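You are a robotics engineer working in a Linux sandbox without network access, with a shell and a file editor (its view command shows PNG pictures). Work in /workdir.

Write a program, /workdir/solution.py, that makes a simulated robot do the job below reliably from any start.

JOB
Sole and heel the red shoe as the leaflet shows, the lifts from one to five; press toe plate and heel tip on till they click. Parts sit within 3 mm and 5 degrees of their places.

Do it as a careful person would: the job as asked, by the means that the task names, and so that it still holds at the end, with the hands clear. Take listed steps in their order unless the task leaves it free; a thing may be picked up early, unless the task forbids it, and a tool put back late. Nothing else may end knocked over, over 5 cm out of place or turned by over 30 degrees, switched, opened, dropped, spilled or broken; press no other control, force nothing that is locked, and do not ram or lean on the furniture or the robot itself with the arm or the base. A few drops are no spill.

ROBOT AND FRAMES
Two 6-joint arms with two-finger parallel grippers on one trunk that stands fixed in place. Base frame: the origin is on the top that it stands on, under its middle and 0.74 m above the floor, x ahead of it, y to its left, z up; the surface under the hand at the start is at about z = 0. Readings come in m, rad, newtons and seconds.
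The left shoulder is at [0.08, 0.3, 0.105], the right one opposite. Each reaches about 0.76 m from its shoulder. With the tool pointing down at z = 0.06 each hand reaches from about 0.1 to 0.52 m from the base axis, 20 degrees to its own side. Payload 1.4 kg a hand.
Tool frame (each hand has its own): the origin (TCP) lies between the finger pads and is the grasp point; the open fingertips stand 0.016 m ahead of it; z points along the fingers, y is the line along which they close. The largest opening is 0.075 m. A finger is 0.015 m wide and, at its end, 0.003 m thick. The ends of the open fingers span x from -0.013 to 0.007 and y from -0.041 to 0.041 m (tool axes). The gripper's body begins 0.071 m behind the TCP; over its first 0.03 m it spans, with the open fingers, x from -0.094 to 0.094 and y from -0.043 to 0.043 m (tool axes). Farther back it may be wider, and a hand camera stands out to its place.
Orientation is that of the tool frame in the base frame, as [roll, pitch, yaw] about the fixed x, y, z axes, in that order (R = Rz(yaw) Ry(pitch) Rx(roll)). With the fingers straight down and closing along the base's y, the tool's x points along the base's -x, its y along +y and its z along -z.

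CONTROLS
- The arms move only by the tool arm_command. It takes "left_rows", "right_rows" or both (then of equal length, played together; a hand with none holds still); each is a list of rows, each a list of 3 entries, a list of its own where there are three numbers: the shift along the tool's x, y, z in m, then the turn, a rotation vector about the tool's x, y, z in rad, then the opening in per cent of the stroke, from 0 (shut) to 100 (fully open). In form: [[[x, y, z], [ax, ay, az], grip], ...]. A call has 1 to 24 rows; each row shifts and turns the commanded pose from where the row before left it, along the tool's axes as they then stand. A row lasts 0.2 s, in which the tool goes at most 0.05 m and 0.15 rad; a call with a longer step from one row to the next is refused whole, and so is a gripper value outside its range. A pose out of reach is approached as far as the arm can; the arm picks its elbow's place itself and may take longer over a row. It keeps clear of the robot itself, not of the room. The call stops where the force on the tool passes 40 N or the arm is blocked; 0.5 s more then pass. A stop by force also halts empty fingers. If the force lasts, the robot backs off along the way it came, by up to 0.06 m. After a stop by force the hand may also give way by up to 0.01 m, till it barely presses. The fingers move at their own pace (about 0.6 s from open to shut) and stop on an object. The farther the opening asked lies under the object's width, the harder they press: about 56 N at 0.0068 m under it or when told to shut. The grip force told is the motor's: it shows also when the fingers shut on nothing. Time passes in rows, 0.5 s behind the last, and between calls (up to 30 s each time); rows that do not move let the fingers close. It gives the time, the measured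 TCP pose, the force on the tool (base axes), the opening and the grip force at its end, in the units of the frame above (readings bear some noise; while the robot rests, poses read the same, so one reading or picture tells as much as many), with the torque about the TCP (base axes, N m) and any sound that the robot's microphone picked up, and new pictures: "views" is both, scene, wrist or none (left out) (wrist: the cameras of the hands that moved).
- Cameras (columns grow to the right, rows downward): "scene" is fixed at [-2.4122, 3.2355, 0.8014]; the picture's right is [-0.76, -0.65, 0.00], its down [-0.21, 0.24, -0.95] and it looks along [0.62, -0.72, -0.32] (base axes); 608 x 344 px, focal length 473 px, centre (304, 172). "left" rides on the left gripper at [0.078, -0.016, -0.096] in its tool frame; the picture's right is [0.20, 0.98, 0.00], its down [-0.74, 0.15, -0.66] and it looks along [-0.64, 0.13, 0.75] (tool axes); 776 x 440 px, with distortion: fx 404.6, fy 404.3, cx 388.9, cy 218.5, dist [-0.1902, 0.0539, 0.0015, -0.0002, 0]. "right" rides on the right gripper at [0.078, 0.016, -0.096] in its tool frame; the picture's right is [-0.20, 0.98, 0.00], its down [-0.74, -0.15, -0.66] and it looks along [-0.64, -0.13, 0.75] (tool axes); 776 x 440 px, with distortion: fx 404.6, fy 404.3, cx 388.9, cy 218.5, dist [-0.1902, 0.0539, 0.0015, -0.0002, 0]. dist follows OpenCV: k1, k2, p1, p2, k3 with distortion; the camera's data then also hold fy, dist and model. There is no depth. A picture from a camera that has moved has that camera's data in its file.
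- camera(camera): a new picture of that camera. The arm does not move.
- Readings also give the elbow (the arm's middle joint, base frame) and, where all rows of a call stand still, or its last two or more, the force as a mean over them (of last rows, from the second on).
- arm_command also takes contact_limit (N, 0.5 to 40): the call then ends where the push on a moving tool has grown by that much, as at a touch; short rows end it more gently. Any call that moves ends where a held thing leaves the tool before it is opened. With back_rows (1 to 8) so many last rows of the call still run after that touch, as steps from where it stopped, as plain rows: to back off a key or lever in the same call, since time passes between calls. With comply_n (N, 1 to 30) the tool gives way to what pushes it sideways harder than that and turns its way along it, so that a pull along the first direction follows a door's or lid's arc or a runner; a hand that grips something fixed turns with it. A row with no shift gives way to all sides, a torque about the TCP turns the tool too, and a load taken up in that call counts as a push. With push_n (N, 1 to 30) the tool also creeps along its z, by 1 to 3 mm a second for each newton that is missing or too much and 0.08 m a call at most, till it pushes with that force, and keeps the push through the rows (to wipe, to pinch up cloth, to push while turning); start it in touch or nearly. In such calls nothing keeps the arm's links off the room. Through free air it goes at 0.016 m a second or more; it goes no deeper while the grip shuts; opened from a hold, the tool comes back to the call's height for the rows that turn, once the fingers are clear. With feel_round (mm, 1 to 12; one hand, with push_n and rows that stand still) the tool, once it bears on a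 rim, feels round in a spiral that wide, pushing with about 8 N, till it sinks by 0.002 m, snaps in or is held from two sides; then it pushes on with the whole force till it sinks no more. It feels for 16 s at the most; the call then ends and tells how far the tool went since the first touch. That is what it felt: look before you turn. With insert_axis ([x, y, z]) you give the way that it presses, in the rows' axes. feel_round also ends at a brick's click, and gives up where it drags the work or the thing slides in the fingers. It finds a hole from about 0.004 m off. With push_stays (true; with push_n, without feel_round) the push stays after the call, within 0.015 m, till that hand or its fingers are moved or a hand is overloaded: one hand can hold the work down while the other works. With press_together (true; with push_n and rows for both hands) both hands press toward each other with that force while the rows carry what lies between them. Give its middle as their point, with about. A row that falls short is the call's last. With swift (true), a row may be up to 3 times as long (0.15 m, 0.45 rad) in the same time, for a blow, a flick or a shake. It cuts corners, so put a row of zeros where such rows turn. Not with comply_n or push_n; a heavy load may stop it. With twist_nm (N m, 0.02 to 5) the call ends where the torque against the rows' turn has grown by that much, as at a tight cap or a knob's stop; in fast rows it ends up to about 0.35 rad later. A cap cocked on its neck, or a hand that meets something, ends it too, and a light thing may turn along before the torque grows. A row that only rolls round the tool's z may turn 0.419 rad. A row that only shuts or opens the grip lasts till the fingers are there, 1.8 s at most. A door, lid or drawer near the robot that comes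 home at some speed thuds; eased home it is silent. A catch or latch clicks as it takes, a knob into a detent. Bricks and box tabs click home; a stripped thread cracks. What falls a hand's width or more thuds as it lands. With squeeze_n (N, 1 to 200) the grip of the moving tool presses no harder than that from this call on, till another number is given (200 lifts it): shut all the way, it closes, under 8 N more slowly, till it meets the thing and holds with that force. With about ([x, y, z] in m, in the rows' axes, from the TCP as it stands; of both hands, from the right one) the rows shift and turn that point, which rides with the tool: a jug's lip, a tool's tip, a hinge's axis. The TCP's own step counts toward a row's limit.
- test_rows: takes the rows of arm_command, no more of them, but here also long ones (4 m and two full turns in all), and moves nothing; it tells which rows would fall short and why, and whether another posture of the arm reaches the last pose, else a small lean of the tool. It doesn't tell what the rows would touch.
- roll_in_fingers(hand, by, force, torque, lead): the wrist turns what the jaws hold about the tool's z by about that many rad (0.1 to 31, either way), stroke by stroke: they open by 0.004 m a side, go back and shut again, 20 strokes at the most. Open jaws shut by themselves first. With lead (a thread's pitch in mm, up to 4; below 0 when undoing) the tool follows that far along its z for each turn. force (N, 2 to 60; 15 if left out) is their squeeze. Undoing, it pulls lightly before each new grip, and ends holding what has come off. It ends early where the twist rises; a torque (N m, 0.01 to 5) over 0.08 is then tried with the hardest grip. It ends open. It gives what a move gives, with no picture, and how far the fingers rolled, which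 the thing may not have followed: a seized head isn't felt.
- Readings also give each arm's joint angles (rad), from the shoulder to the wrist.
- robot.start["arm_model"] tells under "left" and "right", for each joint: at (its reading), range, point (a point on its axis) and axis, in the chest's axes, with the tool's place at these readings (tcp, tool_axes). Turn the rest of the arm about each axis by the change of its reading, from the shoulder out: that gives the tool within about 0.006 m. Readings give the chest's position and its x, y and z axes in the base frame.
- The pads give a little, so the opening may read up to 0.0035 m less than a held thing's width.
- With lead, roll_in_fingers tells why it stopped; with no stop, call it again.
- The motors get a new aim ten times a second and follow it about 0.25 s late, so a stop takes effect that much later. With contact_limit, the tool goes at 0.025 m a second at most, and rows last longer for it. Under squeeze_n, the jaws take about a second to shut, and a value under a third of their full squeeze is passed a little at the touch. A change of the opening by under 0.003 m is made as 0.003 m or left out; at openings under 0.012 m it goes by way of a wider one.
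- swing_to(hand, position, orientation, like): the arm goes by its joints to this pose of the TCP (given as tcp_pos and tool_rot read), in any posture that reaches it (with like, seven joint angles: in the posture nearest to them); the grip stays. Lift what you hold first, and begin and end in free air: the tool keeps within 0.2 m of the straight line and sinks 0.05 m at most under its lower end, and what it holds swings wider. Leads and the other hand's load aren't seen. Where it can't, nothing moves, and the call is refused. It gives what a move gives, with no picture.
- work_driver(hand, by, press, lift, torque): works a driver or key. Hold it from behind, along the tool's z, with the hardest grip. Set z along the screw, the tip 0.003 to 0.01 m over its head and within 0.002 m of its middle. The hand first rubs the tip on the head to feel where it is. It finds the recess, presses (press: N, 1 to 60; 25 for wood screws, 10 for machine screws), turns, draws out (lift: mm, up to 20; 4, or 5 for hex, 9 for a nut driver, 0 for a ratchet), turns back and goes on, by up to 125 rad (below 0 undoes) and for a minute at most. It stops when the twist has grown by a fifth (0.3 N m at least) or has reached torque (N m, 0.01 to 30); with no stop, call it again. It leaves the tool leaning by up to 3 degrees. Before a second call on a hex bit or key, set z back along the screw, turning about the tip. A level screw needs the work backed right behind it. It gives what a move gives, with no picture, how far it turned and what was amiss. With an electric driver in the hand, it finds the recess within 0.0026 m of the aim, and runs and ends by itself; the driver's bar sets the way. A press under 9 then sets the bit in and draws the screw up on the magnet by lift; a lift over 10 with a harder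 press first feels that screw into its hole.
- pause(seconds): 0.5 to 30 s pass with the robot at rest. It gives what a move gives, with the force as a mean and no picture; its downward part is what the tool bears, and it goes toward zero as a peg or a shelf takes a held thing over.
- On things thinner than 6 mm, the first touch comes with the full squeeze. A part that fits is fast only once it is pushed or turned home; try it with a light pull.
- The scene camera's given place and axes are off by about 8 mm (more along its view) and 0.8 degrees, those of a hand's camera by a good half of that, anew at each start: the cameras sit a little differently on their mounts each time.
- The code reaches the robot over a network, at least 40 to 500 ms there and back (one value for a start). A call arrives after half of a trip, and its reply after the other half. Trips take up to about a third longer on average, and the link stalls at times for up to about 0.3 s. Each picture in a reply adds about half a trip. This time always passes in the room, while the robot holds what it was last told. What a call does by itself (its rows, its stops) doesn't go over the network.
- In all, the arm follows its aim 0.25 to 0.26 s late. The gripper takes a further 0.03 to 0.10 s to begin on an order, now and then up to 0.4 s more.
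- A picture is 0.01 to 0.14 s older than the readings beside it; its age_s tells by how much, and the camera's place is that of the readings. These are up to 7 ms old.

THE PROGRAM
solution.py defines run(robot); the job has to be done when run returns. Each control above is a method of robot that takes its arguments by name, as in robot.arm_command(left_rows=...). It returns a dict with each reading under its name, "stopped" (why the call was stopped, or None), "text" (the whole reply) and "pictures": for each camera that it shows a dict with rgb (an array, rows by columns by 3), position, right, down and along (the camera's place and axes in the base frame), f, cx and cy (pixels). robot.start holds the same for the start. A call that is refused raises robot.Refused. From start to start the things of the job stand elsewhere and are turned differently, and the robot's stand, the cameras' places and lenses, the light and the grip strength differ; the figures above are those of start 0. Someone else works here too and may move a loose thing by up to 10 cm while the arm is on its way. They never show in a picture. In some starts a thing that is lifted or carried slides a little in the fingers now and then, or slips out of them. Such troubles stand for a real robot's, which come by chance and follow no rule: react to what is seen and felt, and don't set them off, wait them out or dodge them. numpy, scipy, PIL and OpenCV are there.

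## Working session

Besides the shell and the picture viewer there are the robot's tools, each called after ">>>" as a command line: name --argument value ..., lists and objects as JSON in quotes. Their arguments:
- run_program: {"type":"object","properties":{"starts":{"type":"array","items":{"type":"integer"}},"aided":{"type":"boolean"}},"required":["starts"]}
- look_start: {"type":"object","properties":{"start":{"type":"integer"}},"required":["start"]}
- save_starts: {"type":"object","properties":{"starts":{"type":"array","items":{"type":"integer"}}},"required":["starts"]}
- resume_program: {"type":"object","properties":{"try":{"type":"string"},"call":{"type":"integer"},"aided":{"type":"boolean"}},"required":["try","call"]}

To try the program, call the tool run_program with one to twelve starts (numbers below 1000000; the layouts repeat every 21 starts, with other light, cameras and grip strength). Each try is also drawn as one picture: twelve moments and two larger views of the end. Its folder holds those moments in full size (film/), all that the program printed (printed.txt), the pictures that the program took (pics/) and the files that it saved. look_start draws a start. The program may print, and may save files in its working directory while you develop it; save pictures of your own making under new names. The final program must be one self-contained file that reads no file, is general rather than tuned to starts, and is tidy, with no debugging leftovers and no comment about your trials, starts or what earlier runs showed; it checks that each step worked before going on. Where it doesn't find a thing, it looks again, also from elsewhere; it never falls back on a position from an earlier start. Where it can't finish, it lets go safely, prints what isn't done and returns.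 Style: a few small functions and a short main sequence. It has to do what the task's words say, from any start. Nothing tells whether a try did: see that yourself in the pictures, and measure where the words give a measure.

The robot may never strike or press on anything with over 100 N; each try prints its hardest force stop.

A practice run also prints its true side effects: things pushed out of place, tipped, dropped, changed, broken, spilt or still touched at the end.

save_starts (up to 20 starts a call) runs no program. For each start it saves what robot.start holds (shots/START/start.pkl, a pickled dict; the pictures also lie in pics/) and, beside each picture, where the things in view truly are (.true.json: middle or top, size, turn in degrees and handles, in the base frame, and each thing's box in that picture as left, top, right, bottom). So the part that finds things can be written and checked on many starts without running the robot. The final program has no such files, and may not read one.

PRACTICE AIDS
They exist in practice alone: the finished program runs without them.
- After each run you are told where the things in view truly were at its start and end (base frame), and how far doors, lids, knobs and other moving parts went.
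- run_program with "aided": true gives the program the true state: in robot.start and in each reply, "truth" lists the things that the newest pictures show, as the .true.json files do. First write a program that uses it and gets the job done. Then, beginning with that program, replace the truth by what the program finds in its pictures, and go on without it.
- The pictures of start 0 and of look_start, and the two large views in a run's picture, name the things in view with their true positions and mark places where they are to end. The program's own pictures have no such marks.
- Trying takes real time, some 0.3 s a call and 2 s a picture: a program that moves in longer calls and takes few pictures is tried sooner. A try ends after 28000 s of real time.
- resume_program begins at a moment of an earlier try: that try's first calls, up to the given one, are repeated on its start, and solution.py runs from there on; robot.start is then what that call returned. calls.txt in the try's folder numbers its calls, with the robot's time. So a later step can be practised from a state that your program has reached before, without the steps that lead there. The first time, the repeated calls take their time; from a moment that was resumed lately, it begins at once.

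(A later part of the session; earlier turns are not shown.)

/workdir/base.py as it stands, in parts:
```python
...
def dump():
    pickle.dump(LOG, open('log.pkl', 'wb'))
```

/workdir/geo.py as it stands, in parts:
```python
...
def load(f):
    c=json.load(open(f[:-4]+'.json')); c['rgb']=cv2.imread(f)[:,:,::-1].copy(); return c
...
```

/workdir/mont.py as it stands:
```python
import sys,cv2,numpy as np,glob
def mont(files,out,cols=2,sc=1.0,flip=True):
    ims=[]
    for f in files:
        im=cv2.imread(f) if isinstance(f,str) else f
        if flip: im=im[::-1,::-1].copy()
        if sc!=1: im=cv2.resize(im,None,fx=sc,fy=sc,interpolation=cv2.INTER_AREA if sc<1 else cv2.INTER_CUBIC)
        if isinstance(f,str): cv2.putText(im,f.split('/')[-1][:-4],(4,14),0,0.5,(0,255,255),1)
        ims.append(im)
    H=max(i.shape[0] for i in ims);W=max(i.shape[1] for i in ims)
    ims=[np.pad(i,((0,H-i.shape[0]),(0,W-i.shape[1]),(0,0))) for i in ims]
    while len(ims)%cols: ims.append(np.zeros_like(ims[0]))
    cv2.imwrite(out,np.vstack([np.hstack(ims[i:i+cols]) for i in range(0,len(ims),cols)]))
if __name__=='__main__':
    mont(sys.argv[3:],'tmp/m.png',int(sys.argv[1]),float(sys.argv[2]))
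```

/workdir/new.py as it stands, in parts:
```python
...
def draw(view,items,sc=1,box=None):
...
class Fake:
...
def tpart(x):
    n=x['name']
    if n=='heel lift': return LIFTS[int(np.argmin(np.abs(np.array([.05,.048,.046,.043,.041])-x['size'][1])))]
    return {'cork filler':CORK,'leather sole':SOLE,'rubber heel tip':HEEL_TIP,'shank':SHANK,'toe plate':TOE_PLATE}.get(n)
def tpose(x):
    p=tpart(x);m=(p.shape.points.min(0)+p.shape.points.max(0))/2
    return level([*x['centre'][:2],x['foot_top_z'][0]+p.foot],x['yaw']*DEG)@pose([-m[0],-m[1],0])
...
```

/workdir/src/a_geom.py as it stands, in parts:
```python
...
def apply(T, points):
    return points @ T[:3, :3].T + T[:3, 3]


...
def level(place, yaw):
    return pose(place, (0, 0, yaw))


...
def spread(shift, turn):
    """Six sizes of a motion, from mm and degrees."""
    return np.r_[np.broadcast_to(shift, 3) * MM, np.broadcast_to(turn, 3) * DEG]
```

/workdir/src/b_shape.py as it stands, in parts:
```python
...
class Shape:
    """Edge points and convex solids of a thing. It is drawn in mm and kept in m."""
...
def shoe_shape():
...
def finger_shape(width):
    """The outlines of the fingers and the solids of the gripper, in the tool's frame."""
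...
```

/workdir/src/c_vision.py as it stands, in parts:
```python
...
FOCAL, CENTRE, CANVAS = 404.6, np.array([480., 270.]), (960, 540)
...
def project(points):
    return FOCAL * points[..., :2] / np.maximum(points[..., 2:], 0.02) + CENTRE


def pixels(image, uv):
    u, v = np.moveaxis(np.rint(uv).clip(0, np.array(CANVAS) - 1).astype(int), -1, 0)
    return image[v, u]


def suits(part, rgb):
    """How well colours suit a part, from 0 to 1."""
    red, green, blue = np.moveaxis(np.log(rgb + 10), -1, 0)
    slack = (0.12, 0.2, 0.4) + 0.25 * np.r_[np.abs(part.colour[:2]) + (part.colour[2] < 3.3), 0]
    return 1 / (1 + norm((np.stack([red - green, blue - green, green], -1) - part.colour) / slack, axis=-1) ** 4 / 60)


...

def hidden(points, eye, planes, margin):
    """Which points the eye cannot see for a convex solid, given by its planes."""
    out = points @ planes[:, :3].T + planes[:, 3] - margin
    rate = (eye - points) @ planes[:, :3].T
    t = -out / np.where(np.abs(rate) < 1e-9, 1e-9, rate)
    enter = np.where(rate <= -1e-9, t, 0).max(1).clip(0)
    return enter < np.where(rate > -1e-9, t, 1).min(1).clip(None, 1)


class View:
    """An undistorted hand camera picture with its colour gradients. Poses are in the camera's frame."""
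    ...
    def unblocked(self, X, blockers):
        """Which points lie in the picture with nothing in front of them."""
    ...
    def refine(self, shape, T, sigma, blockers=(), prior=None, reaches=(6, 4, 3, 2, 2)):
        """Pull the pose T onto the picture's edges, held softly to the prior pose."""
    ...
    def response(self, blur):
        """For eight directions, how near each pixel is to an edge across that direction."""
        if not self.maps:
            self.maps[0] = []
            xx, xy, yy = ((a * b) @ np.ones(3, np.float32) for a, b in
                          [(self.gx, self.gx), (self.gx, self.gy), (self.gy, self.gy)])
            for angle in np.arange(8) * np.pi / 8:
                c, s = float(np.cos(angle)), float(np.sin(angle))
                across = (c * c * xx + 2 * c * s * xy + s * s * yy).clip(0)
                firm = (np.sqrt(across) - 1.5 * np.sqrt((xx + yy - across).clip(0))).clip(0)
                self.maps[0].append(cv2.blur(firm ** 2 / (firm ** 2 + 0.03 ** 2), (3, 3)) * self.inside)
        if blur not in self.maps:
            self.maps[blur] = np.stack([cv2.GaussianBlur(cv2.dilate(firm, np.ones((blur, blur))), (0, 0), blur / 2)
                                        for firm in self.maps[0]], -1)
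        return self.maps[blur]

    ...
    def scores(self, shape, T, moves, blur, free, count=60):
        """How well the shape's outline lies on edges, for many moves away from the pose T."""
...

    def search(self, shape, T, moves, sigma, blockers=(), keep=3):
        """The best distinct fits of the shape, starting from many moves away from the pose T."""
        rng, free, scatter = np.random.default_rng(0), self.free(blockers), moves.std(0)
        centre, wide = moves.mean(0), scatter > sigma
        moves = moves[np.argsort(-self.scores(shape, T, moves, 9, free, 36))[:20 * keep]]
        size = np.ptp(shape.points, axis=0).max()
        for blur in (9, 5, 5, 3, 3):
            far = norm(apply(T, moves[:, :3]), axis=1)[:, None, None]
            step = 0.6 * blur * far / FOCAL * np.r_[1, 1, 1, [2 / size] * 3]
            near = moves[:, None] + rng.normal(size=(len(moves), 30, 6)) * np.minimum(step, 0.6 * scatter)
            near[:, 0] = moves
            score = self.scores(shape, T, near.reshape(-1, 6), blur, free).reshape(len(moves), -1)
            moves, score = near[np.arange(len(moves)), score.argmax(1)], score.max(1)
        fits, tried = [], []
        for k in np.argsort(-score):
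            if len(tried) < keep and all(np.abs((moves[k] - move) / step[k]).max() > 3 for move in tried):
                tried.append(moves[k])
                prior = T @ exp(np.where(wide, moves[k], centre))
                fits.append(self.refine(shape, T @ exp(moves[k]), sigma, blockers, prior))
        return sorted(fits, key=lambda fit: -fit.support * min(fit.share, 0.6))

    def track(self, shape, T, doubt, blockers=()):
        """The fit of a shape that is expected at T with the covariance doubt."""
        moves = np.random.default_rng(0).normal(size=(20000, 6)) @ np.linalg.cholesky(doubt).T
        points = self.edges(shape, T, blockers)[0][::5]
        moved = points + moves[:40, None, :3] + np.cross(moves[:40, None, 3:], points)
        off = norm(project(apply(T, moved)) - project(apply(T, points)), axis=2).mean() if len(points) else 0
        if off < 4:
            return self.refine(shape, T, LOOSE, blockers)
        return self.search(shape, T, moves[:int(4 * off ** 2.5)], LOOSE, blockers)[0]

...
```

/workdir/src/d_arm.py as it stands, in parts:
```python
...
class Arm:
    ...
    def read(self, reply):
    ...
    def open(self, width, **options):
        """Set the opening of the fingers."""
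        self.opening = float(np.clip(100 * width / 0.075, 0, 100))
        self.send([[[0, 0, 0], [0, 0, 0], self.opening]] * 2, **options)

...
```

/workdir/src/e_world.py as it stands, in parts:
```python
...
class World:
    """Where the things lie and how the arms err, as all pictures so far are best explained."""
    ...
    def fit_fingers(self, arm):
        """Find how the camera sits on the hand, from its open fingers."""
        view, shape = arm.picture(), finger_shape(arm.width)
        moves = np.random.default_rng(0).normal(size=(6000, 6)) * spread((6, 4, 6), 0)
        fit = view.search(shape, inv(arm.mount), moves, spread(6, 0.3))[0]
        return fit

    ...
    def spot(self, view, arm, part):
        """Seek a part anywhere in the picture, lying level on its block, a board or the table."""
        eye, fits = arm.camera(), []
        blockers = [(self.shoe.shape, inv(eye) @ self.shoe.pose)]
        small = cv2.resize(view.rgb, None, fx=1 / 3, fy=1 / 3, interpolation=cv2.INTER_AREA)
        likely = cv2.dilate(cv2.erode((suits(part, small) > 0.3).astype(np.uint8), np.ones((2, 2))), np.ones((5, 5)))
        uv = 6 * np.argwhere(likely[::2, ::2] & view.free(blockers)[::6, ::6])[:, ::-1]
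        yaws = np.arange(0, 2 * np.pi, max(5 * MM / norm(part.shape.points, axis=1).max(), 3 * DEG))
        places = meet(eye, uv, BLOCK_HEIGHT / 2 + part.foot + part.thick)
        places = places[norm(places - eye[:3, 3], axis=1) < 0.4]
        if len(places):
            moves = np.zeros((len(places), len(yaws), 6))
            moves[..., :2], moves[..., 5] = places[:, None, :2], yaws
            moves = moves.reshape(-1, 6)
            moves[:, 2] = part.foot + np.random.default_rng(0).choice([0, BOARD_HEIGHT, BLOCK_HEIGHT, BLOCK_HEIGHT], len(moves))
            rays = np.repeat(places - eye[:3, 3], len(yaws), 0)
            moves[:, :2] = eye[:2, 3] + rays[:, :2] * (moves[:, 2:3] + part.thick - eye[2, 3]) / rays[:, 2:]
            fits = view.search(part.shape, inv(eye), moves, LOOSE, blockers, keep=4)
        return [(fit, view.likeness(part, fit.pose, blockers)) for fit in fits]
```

```bash
cd /workdir && while pgrep -f t_world.py >/dev/null; do sleep 3; done; tail -32 tmp/o1.txt | cut -c1-220; python - <<'EOF'
import pickle,numpy as np
rec=pickle.load(open('tmp/rec_005_start3.pkl','rb'))+pickle.load(open('tmp/rec_005_start8.pkl','rb'))
for n in dict.fromkeys(r[2] for r in rec):
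    R=[r for r in rec if r[2]==n];G=[r for r in R if r[3]];B=[r for r in R if not r[3]];M=[r for r in B if r[8]>.8 and r[9]<.38]
    print(n,'good',len(G),'bad',len(B),'missed',len(M),'time',np.mean([r[10] for r in R]).round(2),np.max([r[10] for r in R]).round(2))
    print('  good',[(round(float(r[4]),2),round(float(r[5]),2),round(float(r[6]),2)) for r in sorted(G,key=lambda r:r[4]*r[6])[:7]])
    print('  bad ',[(r[0][-1],r[1],*[round(float(r[k]),2) for k in (4,5,6,7)],round(r[11])) for r in sorted(B,key=lambda r:-r[4]*r[6]*min(r[5],.8))[:4]])
    print('  miss',[(r[0][-1],r[1],round(float(r[8]),2),round(float(r[9]),2)) for r in M])
EOF
```

```text
005_start3 26 left 0.19 {'sole': 0.84, 'cork filler': 0.65, 'toe plate': 0.93, 'shank': 0.72} local [-0.11  0.25  0.07 -0.06  0.02  0.03]
005_start3 27 left 0.17 {'sole': 0.85, 'cork filler': 0.7, 'toe plate': 0.94, 'shank': 0.75} local [ 0.17 -0.18  0.09  0.02  0.03 -0.  ]
005_start3 28 left 0.2 {'sole': 0.82, 'cork filler': 0.53, 'toe plate': 0.95, 'shank': 0.9} local [ 0.33  0.53  0.03 -0.14  0.04 -0.06]
005_start3 29 left 0.15 {'sole': 0.94, 'cork filler': 0.89, 'shank': 0.94} local [ 0.08  0.01  0.05 -0.03  0.01 -0.04]
005_start3 30 left 0.18 {'sole': 0.89, 'cork filler': 0.85, 'toe plate': 0.99, 'shank': 0.9} local [-0.2  -0.14  0.05  0.12 -0.06 -0.08]
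005_start3 32 right 0.53 {'lift 2': 0.94, 'lift 1': 0.67, 'lift 5': 0.8} local [ 0.  0.  0.  0. -0. -0.]
005_start3 33 right 0.58 {'lift 2': 0.93, 'lift 1': 0.91, 'lift 5': 0.87, 'heel tip': 0.5} local [ 0.05  0.05 -0.03  0.01 -0.01  0.04]
005_start3 34 right 0.42 {'lift 2': 0.88, 'lift 1': 0.84, 'lift 5': 0.89, 'lift 3': 0.82, 'heel tip': 0.65} local [-0.2  -0.3  -0.01  0.   -0.02  0.09]
005_start3 35 right 0.43 {'lift 5': 0.9, 'lift 3': 0.84, 'heel tip': 0.7} local [ 0.07  0.07  0.01 -0.06 -0.02  0.08]
005_start3 36 right 0.49 {'lift 2': 0.94, 'lift 1': 0.86, 'lift 5': 0.87, 'lift 3': 0.85, 'heel tip': 0.91, 'lift 4': 0.84} local [-0.04  0.03  0.74  0.01  0.07  0.03]
005_start3 37 right 0.49 {'lift 1': 0.89, 'lift 5': 0.78, 'lift 3': 0.84, 'heel tip': 0.87, 'lift 4': 0.88} local [-0.02  0.12  0.09  0.04 -0.    0.05]
005_start3 38 right 0.39 {'lift 2': 0.94, 'lift 1': 0.84, 'lift 5': 0.9, 'lift 3': 0.75, 'heel tip': 0.84, 'lift 4': 0.85} local [-0.01 -0.07  0.19  0.01  0.04 -0.01]
005_start3 39 right 0.22 {'lift 1': 0.89, 'lift 5': 0.92, 'lift 3': 0.91, 'heel tip': 0.8, 'lift 4': 0.71} local [-0.23  0.1   0.28 -0.09 -0.02  0.12]
005_start3 40 right 0.23 {'lift 2': 0.97, 'lift 1': 0.88, 'lift 5': 0.87, 'lift 3': 0.85, 'heel tip': 0.69, 'lift 4': 0.79} local [ 0.08 -0.35 -0.06  0.08  0.01  0.03]
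005_start3 41 right 0.19 {'lift 2': 0.94, 'lift 5': 0.82, 'lift 3': 0.8} local [ 0.1  -0.1  -0.03  0.03  0.04  0.08]
005_start3 42 right 0.17 {'shoe': 0.68} local [-0.04 -0.03 -0.08  0.02 -0.02  0.01]
005_start3 43 right 0.17 {'shoe': 0.65} local [ 0.25 -0.09 -0.25  0.02  0.02  0.02]
005_start3 44 right 0.17 {'shoe': 0.72} local [-0.21  0.03  0.28 -0.01  0.03 -0.01]
005_start3 45 right 0.42 {'shoe': 0.72, 'lift 2': 0.95, 'lift 5': 0.91, 'toe plate': 0.66, 'lift 3': 0.87} local [-0.05 -0.05 -0.13  0.04 -0.06  0.03]
005_start3 46 right 0.19 {'lift 2': 0.95, 'lift 5': 0.87, 'lift 3': 0.79} local [-0.22  0.16 -0.07 -0.05 -0.08 -0.03]
lift 2 [ 0.32 -0.48  0.87 -0.3  -0.05  0.1 ]
sole [ 0.14 -0.   -0.07 -0.35 -0.1   0.18]
lift 1 [ 0.31 -2.14  0.54 -0.13  0.12  0.1 ]
lift 5 [ 0.43 -1.76  0.4  -0.4  -0.21  0.04]
cork filler [-0.25  0.27  0.64 -0.29 -0.33  0.1 ]
toe plate [-0.11 -0.46  0.84 -0.26  0.2   0.06]
shank [ 0.16  0.15  0.5   0.24 -0.13  0.34]
lift 3 [ 1.48 -1.91  0.16 -0.22 -0.27  0.07]
heel tip [ 0.67 -1.95 -0.15  1.92  0.27 -0.22]
lift 4 [-0.52 -1.07  1.29 -0.16 -0.17  0.03]
left [ 6.37 -2.53 -3.04  0.15 -0.6   0.  ] [-0.19   0.218  0.256  4.11   0.32  -1.164] [-0.7  -0.    0.12 -0.06  0.15  0.  ]
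right [-8.44  2.66  0.13  0.04 -0.51 -0.01] [ 0.147 -0.23   0.531  0.163 -0.129 -4.987] [-0.64  0.1   0.02 -0.07  0.27 -0.02]
shank good 11 bad 52 missed 3 time 0.85 1.76
  good [(0.72, 1.33, 1.0), (0.73, 1.4, 1.0), (0.73, 1.4, 1.0), (0.74, 1.08, 1.0), (0.75, 1.4, 1.0), (0.78, 1.28, 1.0), (0.81, 0.68, 1.0)]
  bad  [('3', 30, 0.71, 1.06, 1.0, 0.4, 1), ('3', 21, 0.64, 0.81, 1.0, 0.37, 1), ('3', 23, 0.66, 0.74, 1.0, 0.34, 1), ('8', 25, 0.58, 1.06, 1.0, 0.39, 1)]
  miss [('3', 24, 0.92, 0.23), ('3', 30, 1.38, 0.29), ('8', 22, 0.82, 0.22)]
cork filler good 15 bad 48 missed 5 time 0.4 1.0
  good [(0.6, 1.43, 1.0), (0.63, 0.98, 1.0), (0.65, 1.22, 0.98), (0.65, 1.36, 1.0), (0.65, 1.21, 1.0), (0.66, 1.44, 1.0), (0.69, 1.22, 1.0)]
  bad  [('3', 20, 0.57, 1.28, 0.93, 0.43, 0), ('3', 37, 0.56, 1.28, 0.89, 0.21, 4), ('8', 20, 0.49, 1.27, 0.99, 0.37, 1), ('3', 12, 0.46, 1.54, 1.0, 0.34, 1)]
  miss [('3', 17, 1.22, 0.36), ('3', 24, 0.99, 0.23), ('3', 25, 1.0, 0.22), ('3', 28, 1.2, 0.29), ('8', 24, 1.0, 0.23)]
sole good 18 bad 45 missed 2 time 1.22 3.25
  good [(0.54, 0.79, 0.99), (0.59, 1.04, 0.98), (0.68, 1.07, 1.0), (0.78, 1.32, 1.0), (0.8, 1.16, 1.0), (0.83, 1.03, 0.98), (0.85, 1.05, 0.97)]
  bad  [('3', 14, 0.48, 0.96, 0.99, 0.39, 4), ('3', 26, 0.44, 0.99, 0.98, 0.28, 3), ('8', 26, 0.43, 1.11, 1.0, 0.24, 1), ('3', 45, 0.4, 1.05, 0.97, 0.42, 3)]
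  miss [('3', 26, 1.03, 0.27), ('8', 26, 1.09, 0.25)]
toe plate good 20 bad 43 missed 1 time 0.26 0.68
  good [(0.78, 1.3, 0.45), (0.82, 1.25, 0.85), (0.73, 1.35, 0.99), (0.76, 1.3, 0.97), (0.75, 1.19, 1.0), (0.78, 1.3, 1.0), (0.78, 1.35, 1.0)]
  bad  [('3', 11, 0.4, 1.07, 0.88, 0.38, 1), ('3', 41, 0.39, 1.3, 0.89, 0.34, 1), ('3', 45, 0.37, 1.35, 0.92, 0.42, 2), ('3', 46, 0.38, 1.3, 0.89, 0.36, 1)]
  miss [('3', 27, 0.87, 0.3)]
lift 1 good 8 bad 55 missed 2 time 0.3 0.89
  good [(0.89, 1.2, 0.94), (0.85, 1.33, 1.0), (0.86, 1.0, 1.0), (0.87, 1.26, 1.0), (0.88, 1.2, 1.0), (0.88, 1.28, 1.0), (0.91, 1.25, 1.0)]
  bad  [('3', 27, 0.65, 1.27, 0.73, 0.26, 1), ('8', 14, 0.49, 1.21, 0.91, 0.41, 4), ('3', 13, 0.43, 1.26, 0.95, 0.37, 2), ('3', 26, 0.45, 1.2, 0.91, 0.24, 3)]
  miss [('3', 34, 1.25, 0.2), ('3', 38, 0.92, 0.18)]
lift 2 good 13 bad 50 missed 0 time 0.47 1.61
  good [(0.66, 0.62, 1.0), (0.88, 0.78, 1.0), (0.93, 1.1, 1.0), (0.93, 0.84, 1.0), (0.94, 1.39, 1.0), (0.94, 1.2, 1.0), (0.94, 1.01, 1.0)]
  bad  [('3', 12, 0.82, 1.29, 0.88, 0.4, 6), ('3', 45, 0.77, 1.14, 0.91, 0.4, 5), ('3', 37, 0.81, 1.26, 0.85, 0.28, 2), ('8', 26, 0.75, 0.98, 0.87, 0.24, 1)]
  miss []
lift 3 good 5 bad 58 missed 3 time 0.2 0.51
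  good [(0.75, 1.31, 0.91), (0.77, 1.31, 0.91), (0.83, 1.25, 0.99), (0.86, 1.45, 0.97), (0.84, 1.23, 1.0)]
  bad  [('3', 37, 0.76, 1.21, 0.79, 0.2, 4), ('3', 36, 0.72, 1.2, 0.82, 0.19, 4), ('3', 9, 0.37, 1.26, 0.78, 0.38, 2), ('3', 27, 0.53, 1.29, 0.53, 0.39, 2)]
  miss [('3', 36, 0.9, 0.26), ('3', 37, 0.96, 0.2), ('3', 38, 1.2, 0.23)]
lift 4 good 4 bad 59 missed 1 time 0.45 1.15
  good [(0.79, 1.2, 1.0), (0.84, 1.22, 1.0), (0.88, 1.27, 1.0), (0.9, 1.0, 1.0)]
  bad  [('3', 17, 0.89, 1.3, 0.91, 0.35, 3), ('3', 38, 0.83, 1.35, 0.89, 0.24, 3), ('3', 5, 0.8, 1.32, 0.91, 0.34, 4), ('3', 12, 0.9, 1.3, 0.78, 0.38, 3)]
  miss [('3', 38, 1.03, 0.22)]
lift 5 good 15 bad 48 missed 0 time 0.41 1.35
  good [(0.78, 1.27, 1.0), (0.8, 1.38, 1.0), (0.82, 1.19, 1.0), (0.87, 1.08, 0.98), (0.86, 1.19, 1.0), (0.86, 1.19, 1.0), (0.87, 1.19, 1.0)]
  bad  [('3', 38, 0.72, 1.35, 0.89, 0.24, 5), ('3', 5, 0.66, 1.32, 0.84, 0.34, 7), ('3', 22, 0.54, 0.98, 0.91, 0.33, 2), ('3', 27, 0.53, 1.29, 0.92, 0.38, 3)]
  miss []
heel tip good 7 bad 56 missed 1 time 0.15 0.3
  good [(0.65, 1.17, 0.98), (0.69, 1.39, 1.0), (0.73, 1.15, 1.0), (0.81, 1.35, 1.0), (0.84, 1.0, 1.0), (0.85, 0.63, 0.99), (0.91, 0.9, 1.0)]
  bad  [('3', 29, 0.61, 0.9, 0.94, 0.38, 1), ('3', 6, 0.5, 1.38, 1.0, 0.39, 3), ('8', 8, 0.51, 1.1, 0.98, 0.41, 2), ('3', 8, 0.49, 1.35, 1.0, 0.41, 0)]
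  miss [('3', 34, 0.87, 0.24)]
```

```bash
cd /workdir && cat > mkset.py <<'EOF'
import pickle,numpy as np
from mba0 import truths
D,P=pickle.load(open('tmp/mba3.pkl','rb'));out=[]
for r,d in D.items():
    print(r,len(d['F']),d['F'][0].keys() if not out else '')
    for c in d['F']: out.append(dict(run=r,pic={k:c[k] for k in ('rgb','f','fy','cx','cy','dist')},C=c['C'],hand=c['hand'],Tr=list(d['Tr'].values()),st=r))
pickle.dump((out,{r:d['st'] for r,d in D.items()}),open('tmp/set.pkl','wb'))
EOF
python mkset.py; cat > t_spot.py <<'EOF'
from new import *
SH=level([.3414,.2072,.1187],-90*DEG)
S,ST=pickle.load(open('tmp/set.pkl','rb'));M={}
for r,st in ST.items():
    w=World(Fake(st))
    for a in w.arms: M[r,a.hand]=w.fit_fingers(a).pose
shoe=shoe_shape();FS=finger_shape(.075)
def cases():
    for i,c in enumerate(S):
        v=View(c['pic']);v.blockers=[(FS,M[c['run'],c['hand']])];B=[(shoe,inv(c['C'])@SH)];L=[]
        for x in c['Tr']:
            p=tpart(x)
            if not p: continue
            T=inv(c['C'])@tpose(x);top=Shape();k=~p.shape.walls.any(1)
            vis=v.unblocked(apply(T,p.shape.points[k]),B).mean()
            L.append((p,T,vis,norm(T[:3,3])))
        yield i,c,v,B,L
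if __name__=='__main__':
  col={}
  for i,c,v,B,L in cases():
    for p,T,vis,d in L:
        if vis>.7 and d<.35:
            X=apply(T,np.r_[p.face,.9*p.face+.1*np.roll(p.face,len(p.face)//2,0)]);X=X[v.unblocked(X,B)]
            r,g,b=np.log(np.median(pixels(v.rgb,project(X)),axis=0)+10);col.setdefault(p.name,{}).setdefault(c['run'][5:]+c['hand'][0],[]).append((r-g,b-g,g))
  for n,d in col.items():
    print(n,[p.colour for p in PARTS if p.name==n])
    for k,x in d.items(): print('   ',k,len(x),np.mean(x,0).round(2),np.std(x,0).round(2))
EOF
OMP_NUM_THREADS=1 python t_spot.py
```

```text
runs/005_start3 37 dict_keys(['position', 'right', 'down', 'along', 'f', 'cx', 'cy', 'fy', 'dist', 'model', 'age_s', 'rgb', 'hand', 'q', 'tcp', 'Rt', 'F', 'tq', 'tag', 'tb', 'Rb', 'kb', 'n', 'dir', 'tau', 'C', 'C0'])
runs/005_start12 25 
runs/005_start8 25 
runs/006_start12 2 
runs/004_start0 19 
sole [array([ 0.27, -0.4 ,  5.05])]
    005_start3l 6 [ 0.32 -0.49  4.87] [0.02 0.05 0.13]
    005_start12l 4 [ 0.22 -0.37  5.  ] [0.01 0.02 0.09]
    005_start8l 4 [ 0.28 -0.4   5.06] [0.02 0.05 0.15]
    004_start0l 3 [ 0.28 -0.46  5.07] [0.01 0.03 0.06]
cork filler [array([ 0.39, -0.56,  4.6 ])]
    005_start3l 5 [ 0.46 -0.73  4.46] [0.01 0.04 0.05]
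    005_start12l 4 [ 0.34 -0.49  4.63] [0.02 0.08 0.15]
    005_start8l 5 [ 0.41 -0.56  4.56] [0.01 0.06 0.07]
    004_start0l 2 [ 0.4  -0.66  4.57] [0.01 0.01 0.  ]
toe plate [array([ 0.26, -1.4 ,  4.55])]
    005_start3l 8 [ 0.32 -1.57  4.52] [0.02 0.29 0.25]
    005_start12l 7 [ 0.22 -1.35  4.59] [0.05 0.42 0.34]
    005_start8l 7 [ 0.29 -1.45  4.52] [0.04 0.19 0.16]
    004_start0l 2 [ 0.27 -1.69  4.34] [0.   0.06 0.06]
lift 2 [array([ 0.1 , -0.19,  5.26])]
    005_start3l 1 [ 0.13 -0.21  5.27] [0. 0. 0.]
    005_start3r 6 [ 0.11 -0.19  5.29] [0.   0.   0.03]
    006_start12r 1 [ 0.11 -0.18  5.33] [0. 0. 0.]
    004_start0r 4 [ 0.08 -0.2   5.2 ] [0.   0.01 0.02]
shank [array([-0.03,  0.04,  4.95])]
    005_start3l 3 [-0.    0.06  4.85] [0.   0.01 0.13]
    005_start12l 3 [-0.1   0.1   5.04] [0.   0.   0.03]
    005_start8l 4 [-0.03  0.05  4.92] [0.  0.  0.1]
    004_start0l 2 [-0.03  0.01  5.09] [0.01 0.   0.02]
lift 1 [array([ 0.63, -0.56,  3.9 ])]
    005_start3r 5 [ 0.65 -0.52  3.91] [0.02 0.08 0.05]
    006_start12r 2 [ 0.63 -0.41  4.03] [0.   0.01 0.03]
    004_start0r 4 [ 0.6  -0.65  3.81] [0.02 0.03 0.05]
lift 3 [array([ 1.24, -0.17,  3.75])]
    005_start3r 4 [ 1.39 -0.36  3.34] [0.03 0.06 0.11]
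    006_start12r 1 [ 1.1  -0.06  4.09] [0. 0. 0.]
lift 5 [array([ 0.02, -0.02,  4.7 ])]
    005_start3r 7 [ 0.04 -0.04  4.6 ] [0.01 0.01 0.11]
    005_start8l 2 [ 0.04 -0.02  4.69] [0.   0.   0.06]
    006_start12r 2 [ 0.04 -0.01  4.86] [0.   0.   0.01]
    004_start0r 1 [ 0.02 -0.06  4.51] [0. 0. 0.]
heel tip [array([0.06, 0.1 , 2.95])]
    005_start3r 3 [0.19 0.09 2.83] [0.04 0.07 0.15]
    006_start12r 2 [0.08 0.17 2.71] [0.01 0.05 0.15]
lift 4 [array([ 0.32, -0.49,  4.88])]
    005_start3r 3 [ 0.33 -0.48  4.92] [0.   0.03 0.04]
    006_start12r 1 [ 0.33 -0.43  5.06] [0. 0. 0.]
    004_start0r 5 [ 0.3  -0.47  4.91] [0.   0.01 0.05]
```

```bash
cd /workdir && cat > t_spot2.py <<'EOF'
from t_spot import *
from types import SimpleNamespace as NS
w=World(Fake(ST['runs/005_start3']));w.shoe=NS(shape=shoe,pose=SH);rng=np.random.default_rng(1);ims=[];n=ok=0;tt=0
for i,c,v,B,L in cases():
    E=c['C']@exp(rng.normal(size=6)*spread(1.5,.3));arm=NS(camera=lambda:E)
    for p,T,vis,d in L:
        if vis<.75 or d>.36: continue
        t0=time.time();res=w.spot(v,arm,p);tt+=time.time()-t0;n+=1
        g=v.refine(p.shape,T,LOOSE,B)
        good=[(lambda e:norm(e[:3])<25 and abs(e[5])<10)(md(log(inv(T)@f.pose))) for f,_ in res]
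        sc=[f.support*min(f.share,.8)*l for f,l in res]
        if res and good[int(np.argmax(sc))]: ok+=1;continue
        print(i,p.name,'vis %.2f d %.2f'%(vis,d),'truth %.2f'%g.support,[(bool(k),round(float(f.support),2),round(float(l),2)) for k,(f,l) in zip(good,res)])
        ims.append(draw(v,[(p.shape,f.pose,B) for f,_ in res]))
print(ok,n,tt/n)
if ims: mont(ims[:12],'tmp/m.png',3,.65)
EOF
OMP_NUM_THREADS=1 python t_spot2.py
```

```text
23 cork filler vis 0.90 d 0.23 truth 0.68 [(False, 0.36, 0.86), (False, 0.36, 0.93), (False, 0.35, 0.95), (False, 0.35, 0.89)]
24 cork filler vis 1.00 d 0.21 truth 0.79 [(False, 0.46, 0.64), (False, 0.46, 0.79), (False, 0.45, 0.97), (False, 0.41, 0.64)]
26 lift 1 vis 1.00 d 0.27 truth 0.91 [(False, 0.87, 0.19), (False, 0.87, 0.19), (False, 0.87, 0.19), (False, 0.82, 0.19)]
29 lift 3 vis 0.79 d 0.26 truth 0.84 [(False, 0.8, 0.22), (False, 0.8, 0.22), (False, 0.7, 0.31), (False, 0.64, 0.33)]
57 shank vis 0.81 d 0.27 truth 0.70 [(False, 0.53, 1.0), (False, 0.51, 0.99), (False, 0.51, 0.76), (False, 0.44, 0.64)]
61 cork filler vis 1.00 d 0.21 truth 0.72 [(False, 0.54, 0.74), (False, 0.48, 0.49), (False, 0.48, 0.97), (False, 0.41, 0.98)]
85 cork filler vis 0.77 d 0.23 truth 0.62 [(False, 0.36, 0.98), (False, 0.36, 0.92), (False, 0.33, 0.97), (False, 0.31, 0.96)]
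88 lift 1 vis 1.00 d 0.26 truth 0.92 [(False, 0.89, 0.16), (False, 0.88, 0.16), (False, 0.77, 0.68), (False, 0.77, 0.68)]
93 lift 1 vis 1.00 d 0.33 truth 0.74 [(False, 0.69, 0.19), (False, 0.68, 0.19), (False, 0.67, 0.19), (False, 0.66, 0.19)]
96 cork filler vis 1.00 d 0.25 truth 0.77 [(False, 0.46, 0.77), (False, 0.44, 0.79), (False, 0.41, 0.93), (False, 0.39, 0.89)]
100 lift 1 vis 1.00 d 0.33 truth 0.79 [(False, 0.7, 0.21), (False, 0.69, 0.21), (False, 0.68, 0.21), (False, 0.63, 0.21)]
101 lift 1 vis 1.00 d 0.31 truth 0.86 [(False, 0.62, 0.19), (False, 0.57, 0.19), (False, 0.57, 0.19), (False, 0.51, 0.19)]
103 lift 1 vis 1.00 d 0.24 truth 0.78 [(False, 0.68, 0.19), (False, 0.67, 0.19), (False, 0.6, 0.19), (False, 0.6, 0.19)]
114 127 0.4755030973689763
```

View /workdir/tmp/m.png

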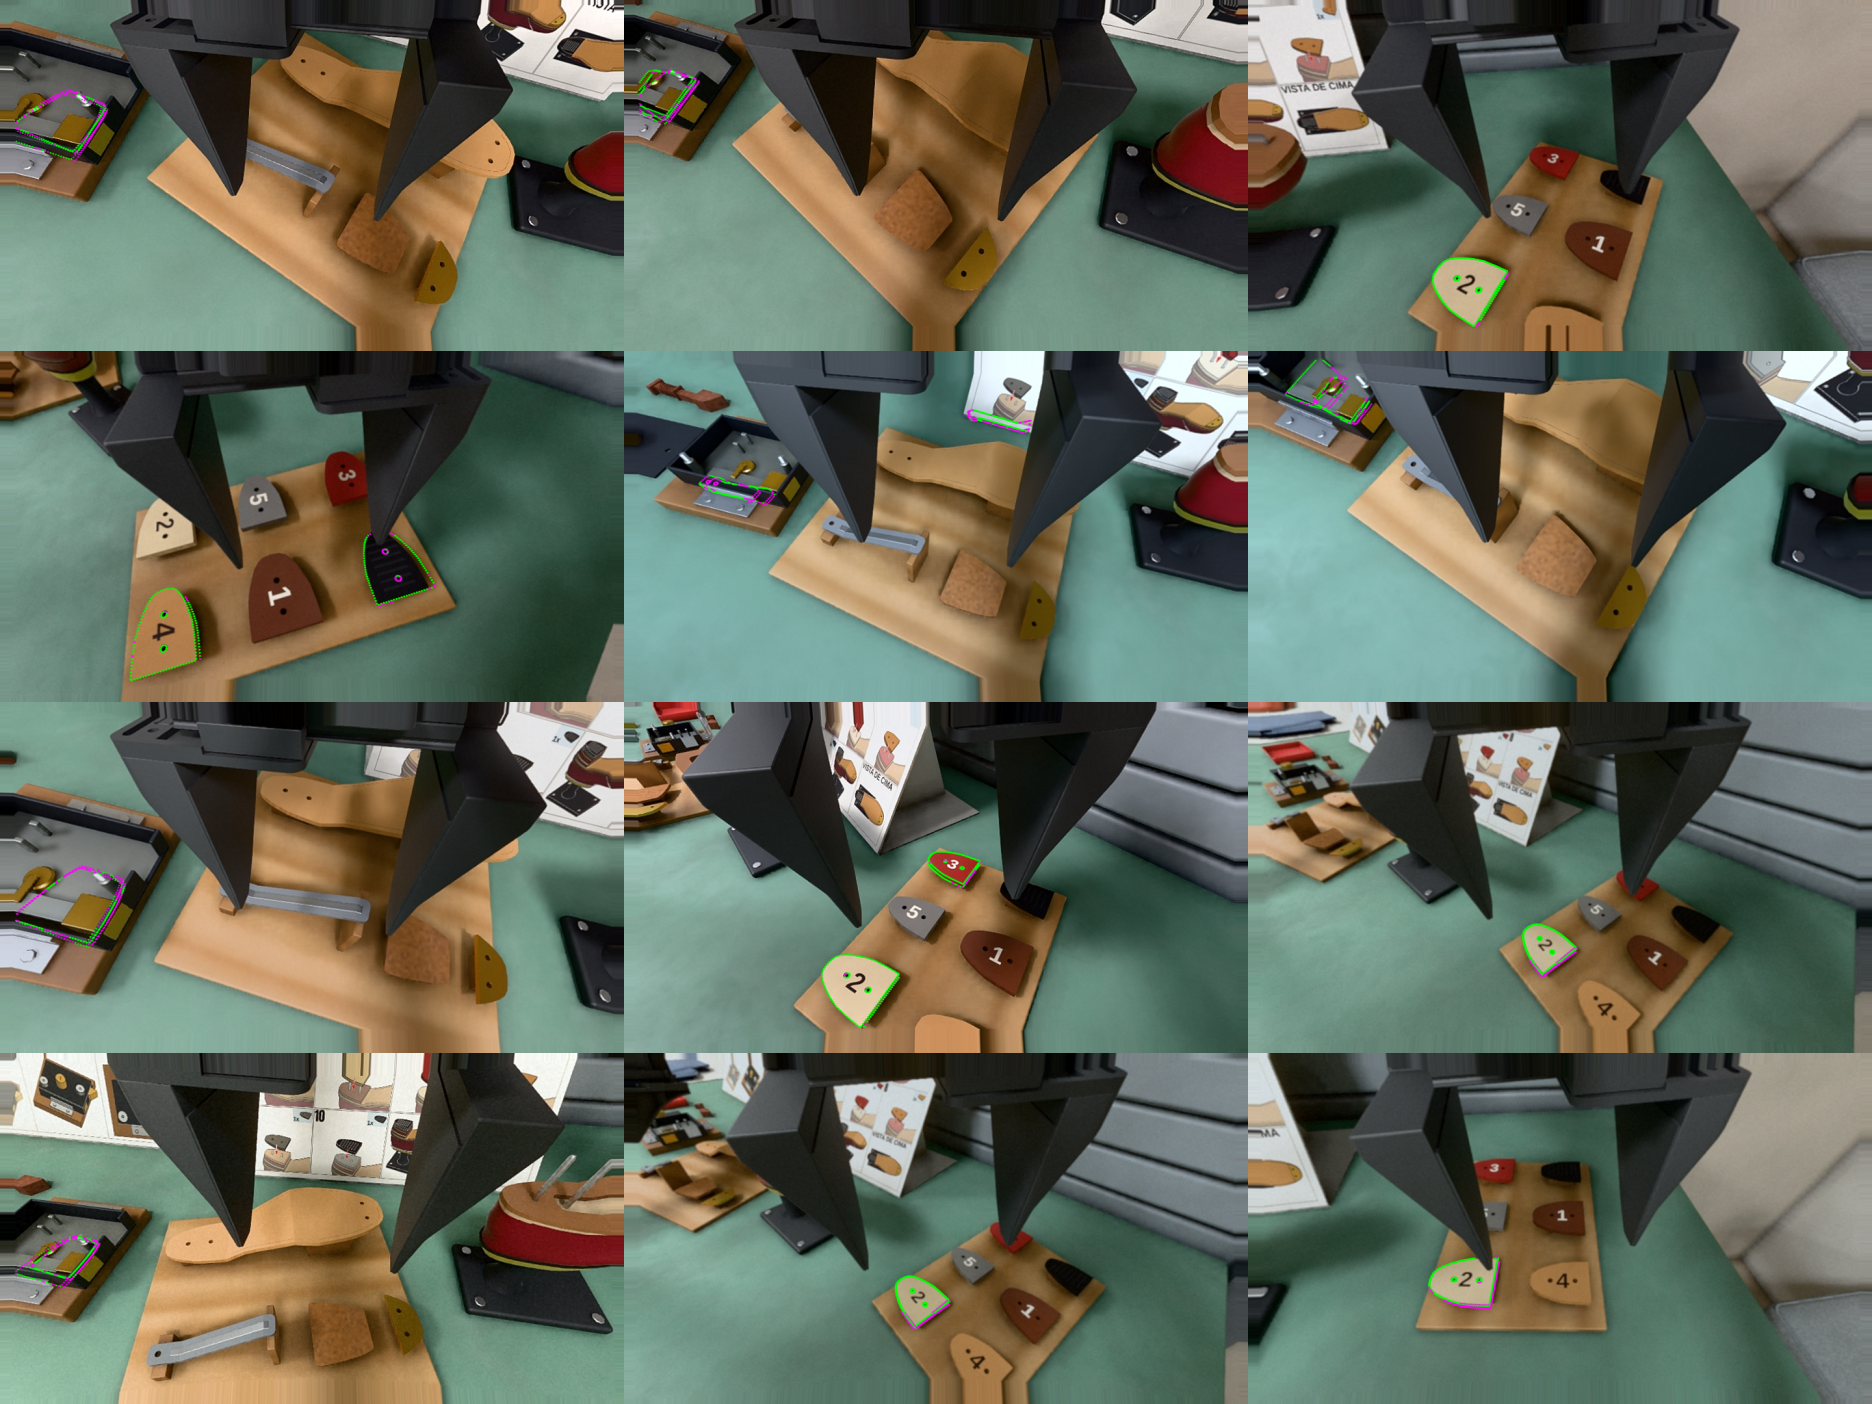

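```bash
cd /workdir && python - <<'EOF'
s=open('src/c_vision.py').read()
a=s.index('    def search(self');b=s.index('    def track(self')
s=s[:a]+'''    def search(self, shape, T, moves, sigma, blockers=(), keep=3):
        """Fits of the shape, the best first, starting from many moves away from the pose T."""
        rng, free, scatter = np.random.default_rng(0), self.free(blockers), moves.std(0) + 1e-6
        centre, size = moves.mean(0), np.ptp(shape.points, axis=0).max()
        pixel = np.median(norm(apply(T, moves[:, :3]), axis=1)) / FOCAL * np.r_[1, 1, 1, [2 / size] * 3]
        moves = distinct(moves, self.scores(shape, T, moves, 9, free, 36), 14 * pixel, 20 * keep)
        for blur in (9, 5, 5, 3, 3):
            near = moves[:, None] + rng.normal(size=(len(moves), 30, 6)) * 0.6 * np.minimum(blur * pixel, scatter)
            near[:, 0] = moves
            score = self.scores(shape, T, near.reshape(-1, 6), blur, free).reshape(len(moves), -1)
            moves, score = near[np.arange(len(moves)), score.argmax(1)], score.max(1)
        fits = [self.refine(shape, T @ exp(move), sigma, blockers, T @ exp(np.where(scatter > sigma, move, centre)))
                for move in distinct(moves, score, np.maximum(5 * pixel, scatter / 5), keep)]
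        return sorted(fits, key=lambda fit: -fit.support * min(fit.share, 0.6))

'''+s[b:]
s=s.replace('''def hidden(points''','''def distinct(moves, scores, apart, count):
    """The best moves, no two of them near each other."""
    moves, best = moves[np.argsort(-scores)[:20000]], []
    while len(moves) and len(best) < count:
        best.append(moves[0])
        moves = moves[(np.abs(moves - moves[0]) > apart).any(1)]
    return np.array(best)


def hidden(points''')
s=s.replace('''            self.maps[blur] = np.stack([cv2.GaussianBlur(cv2.dilate(firm, np.ones((blur, blur))), (0, 0), blur / 2)
                                        for firm in self.maps[0]], -1)
''','''            near = [cv2.GaussianBlur(cv2.dilate(firm, np.ones((blur, blur))), (0, 0), blur / 2) for firm in self.maps[0]]
            clutter = cv2.blur(sum(near) / 8, (21, 21))
            self.maps[blur] = np.stack([firm - clutter for firm in near], -1)
''')
open('src/c_vision.py','w').write(s)
s=open('src/e_world.py').read()
s=s.replace("suits(part, small) > 0.3","suits(part, small) > 0.7")
open('src/e_world.py','w').write(s)
EOF
OMP_NUM_THREADS=1 python t_spot2.py
```

```text
51 toe plate vis 1.00 d 0.35 truth 0.73 [(False, 0.45, 0.75), (False, 0.44, 0.75), (False, 0.32, 0.67), (False, 0.32, 0.67)]
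103 lift 1 vis 1.00 d 0.24 truth 0.78 [(False, 0.66, 0.19), (False, 0.6, 0.19), (False, 0.6, 0.19), (False, 0.56, 0.46)]
125 127 0.41350479013337865
```

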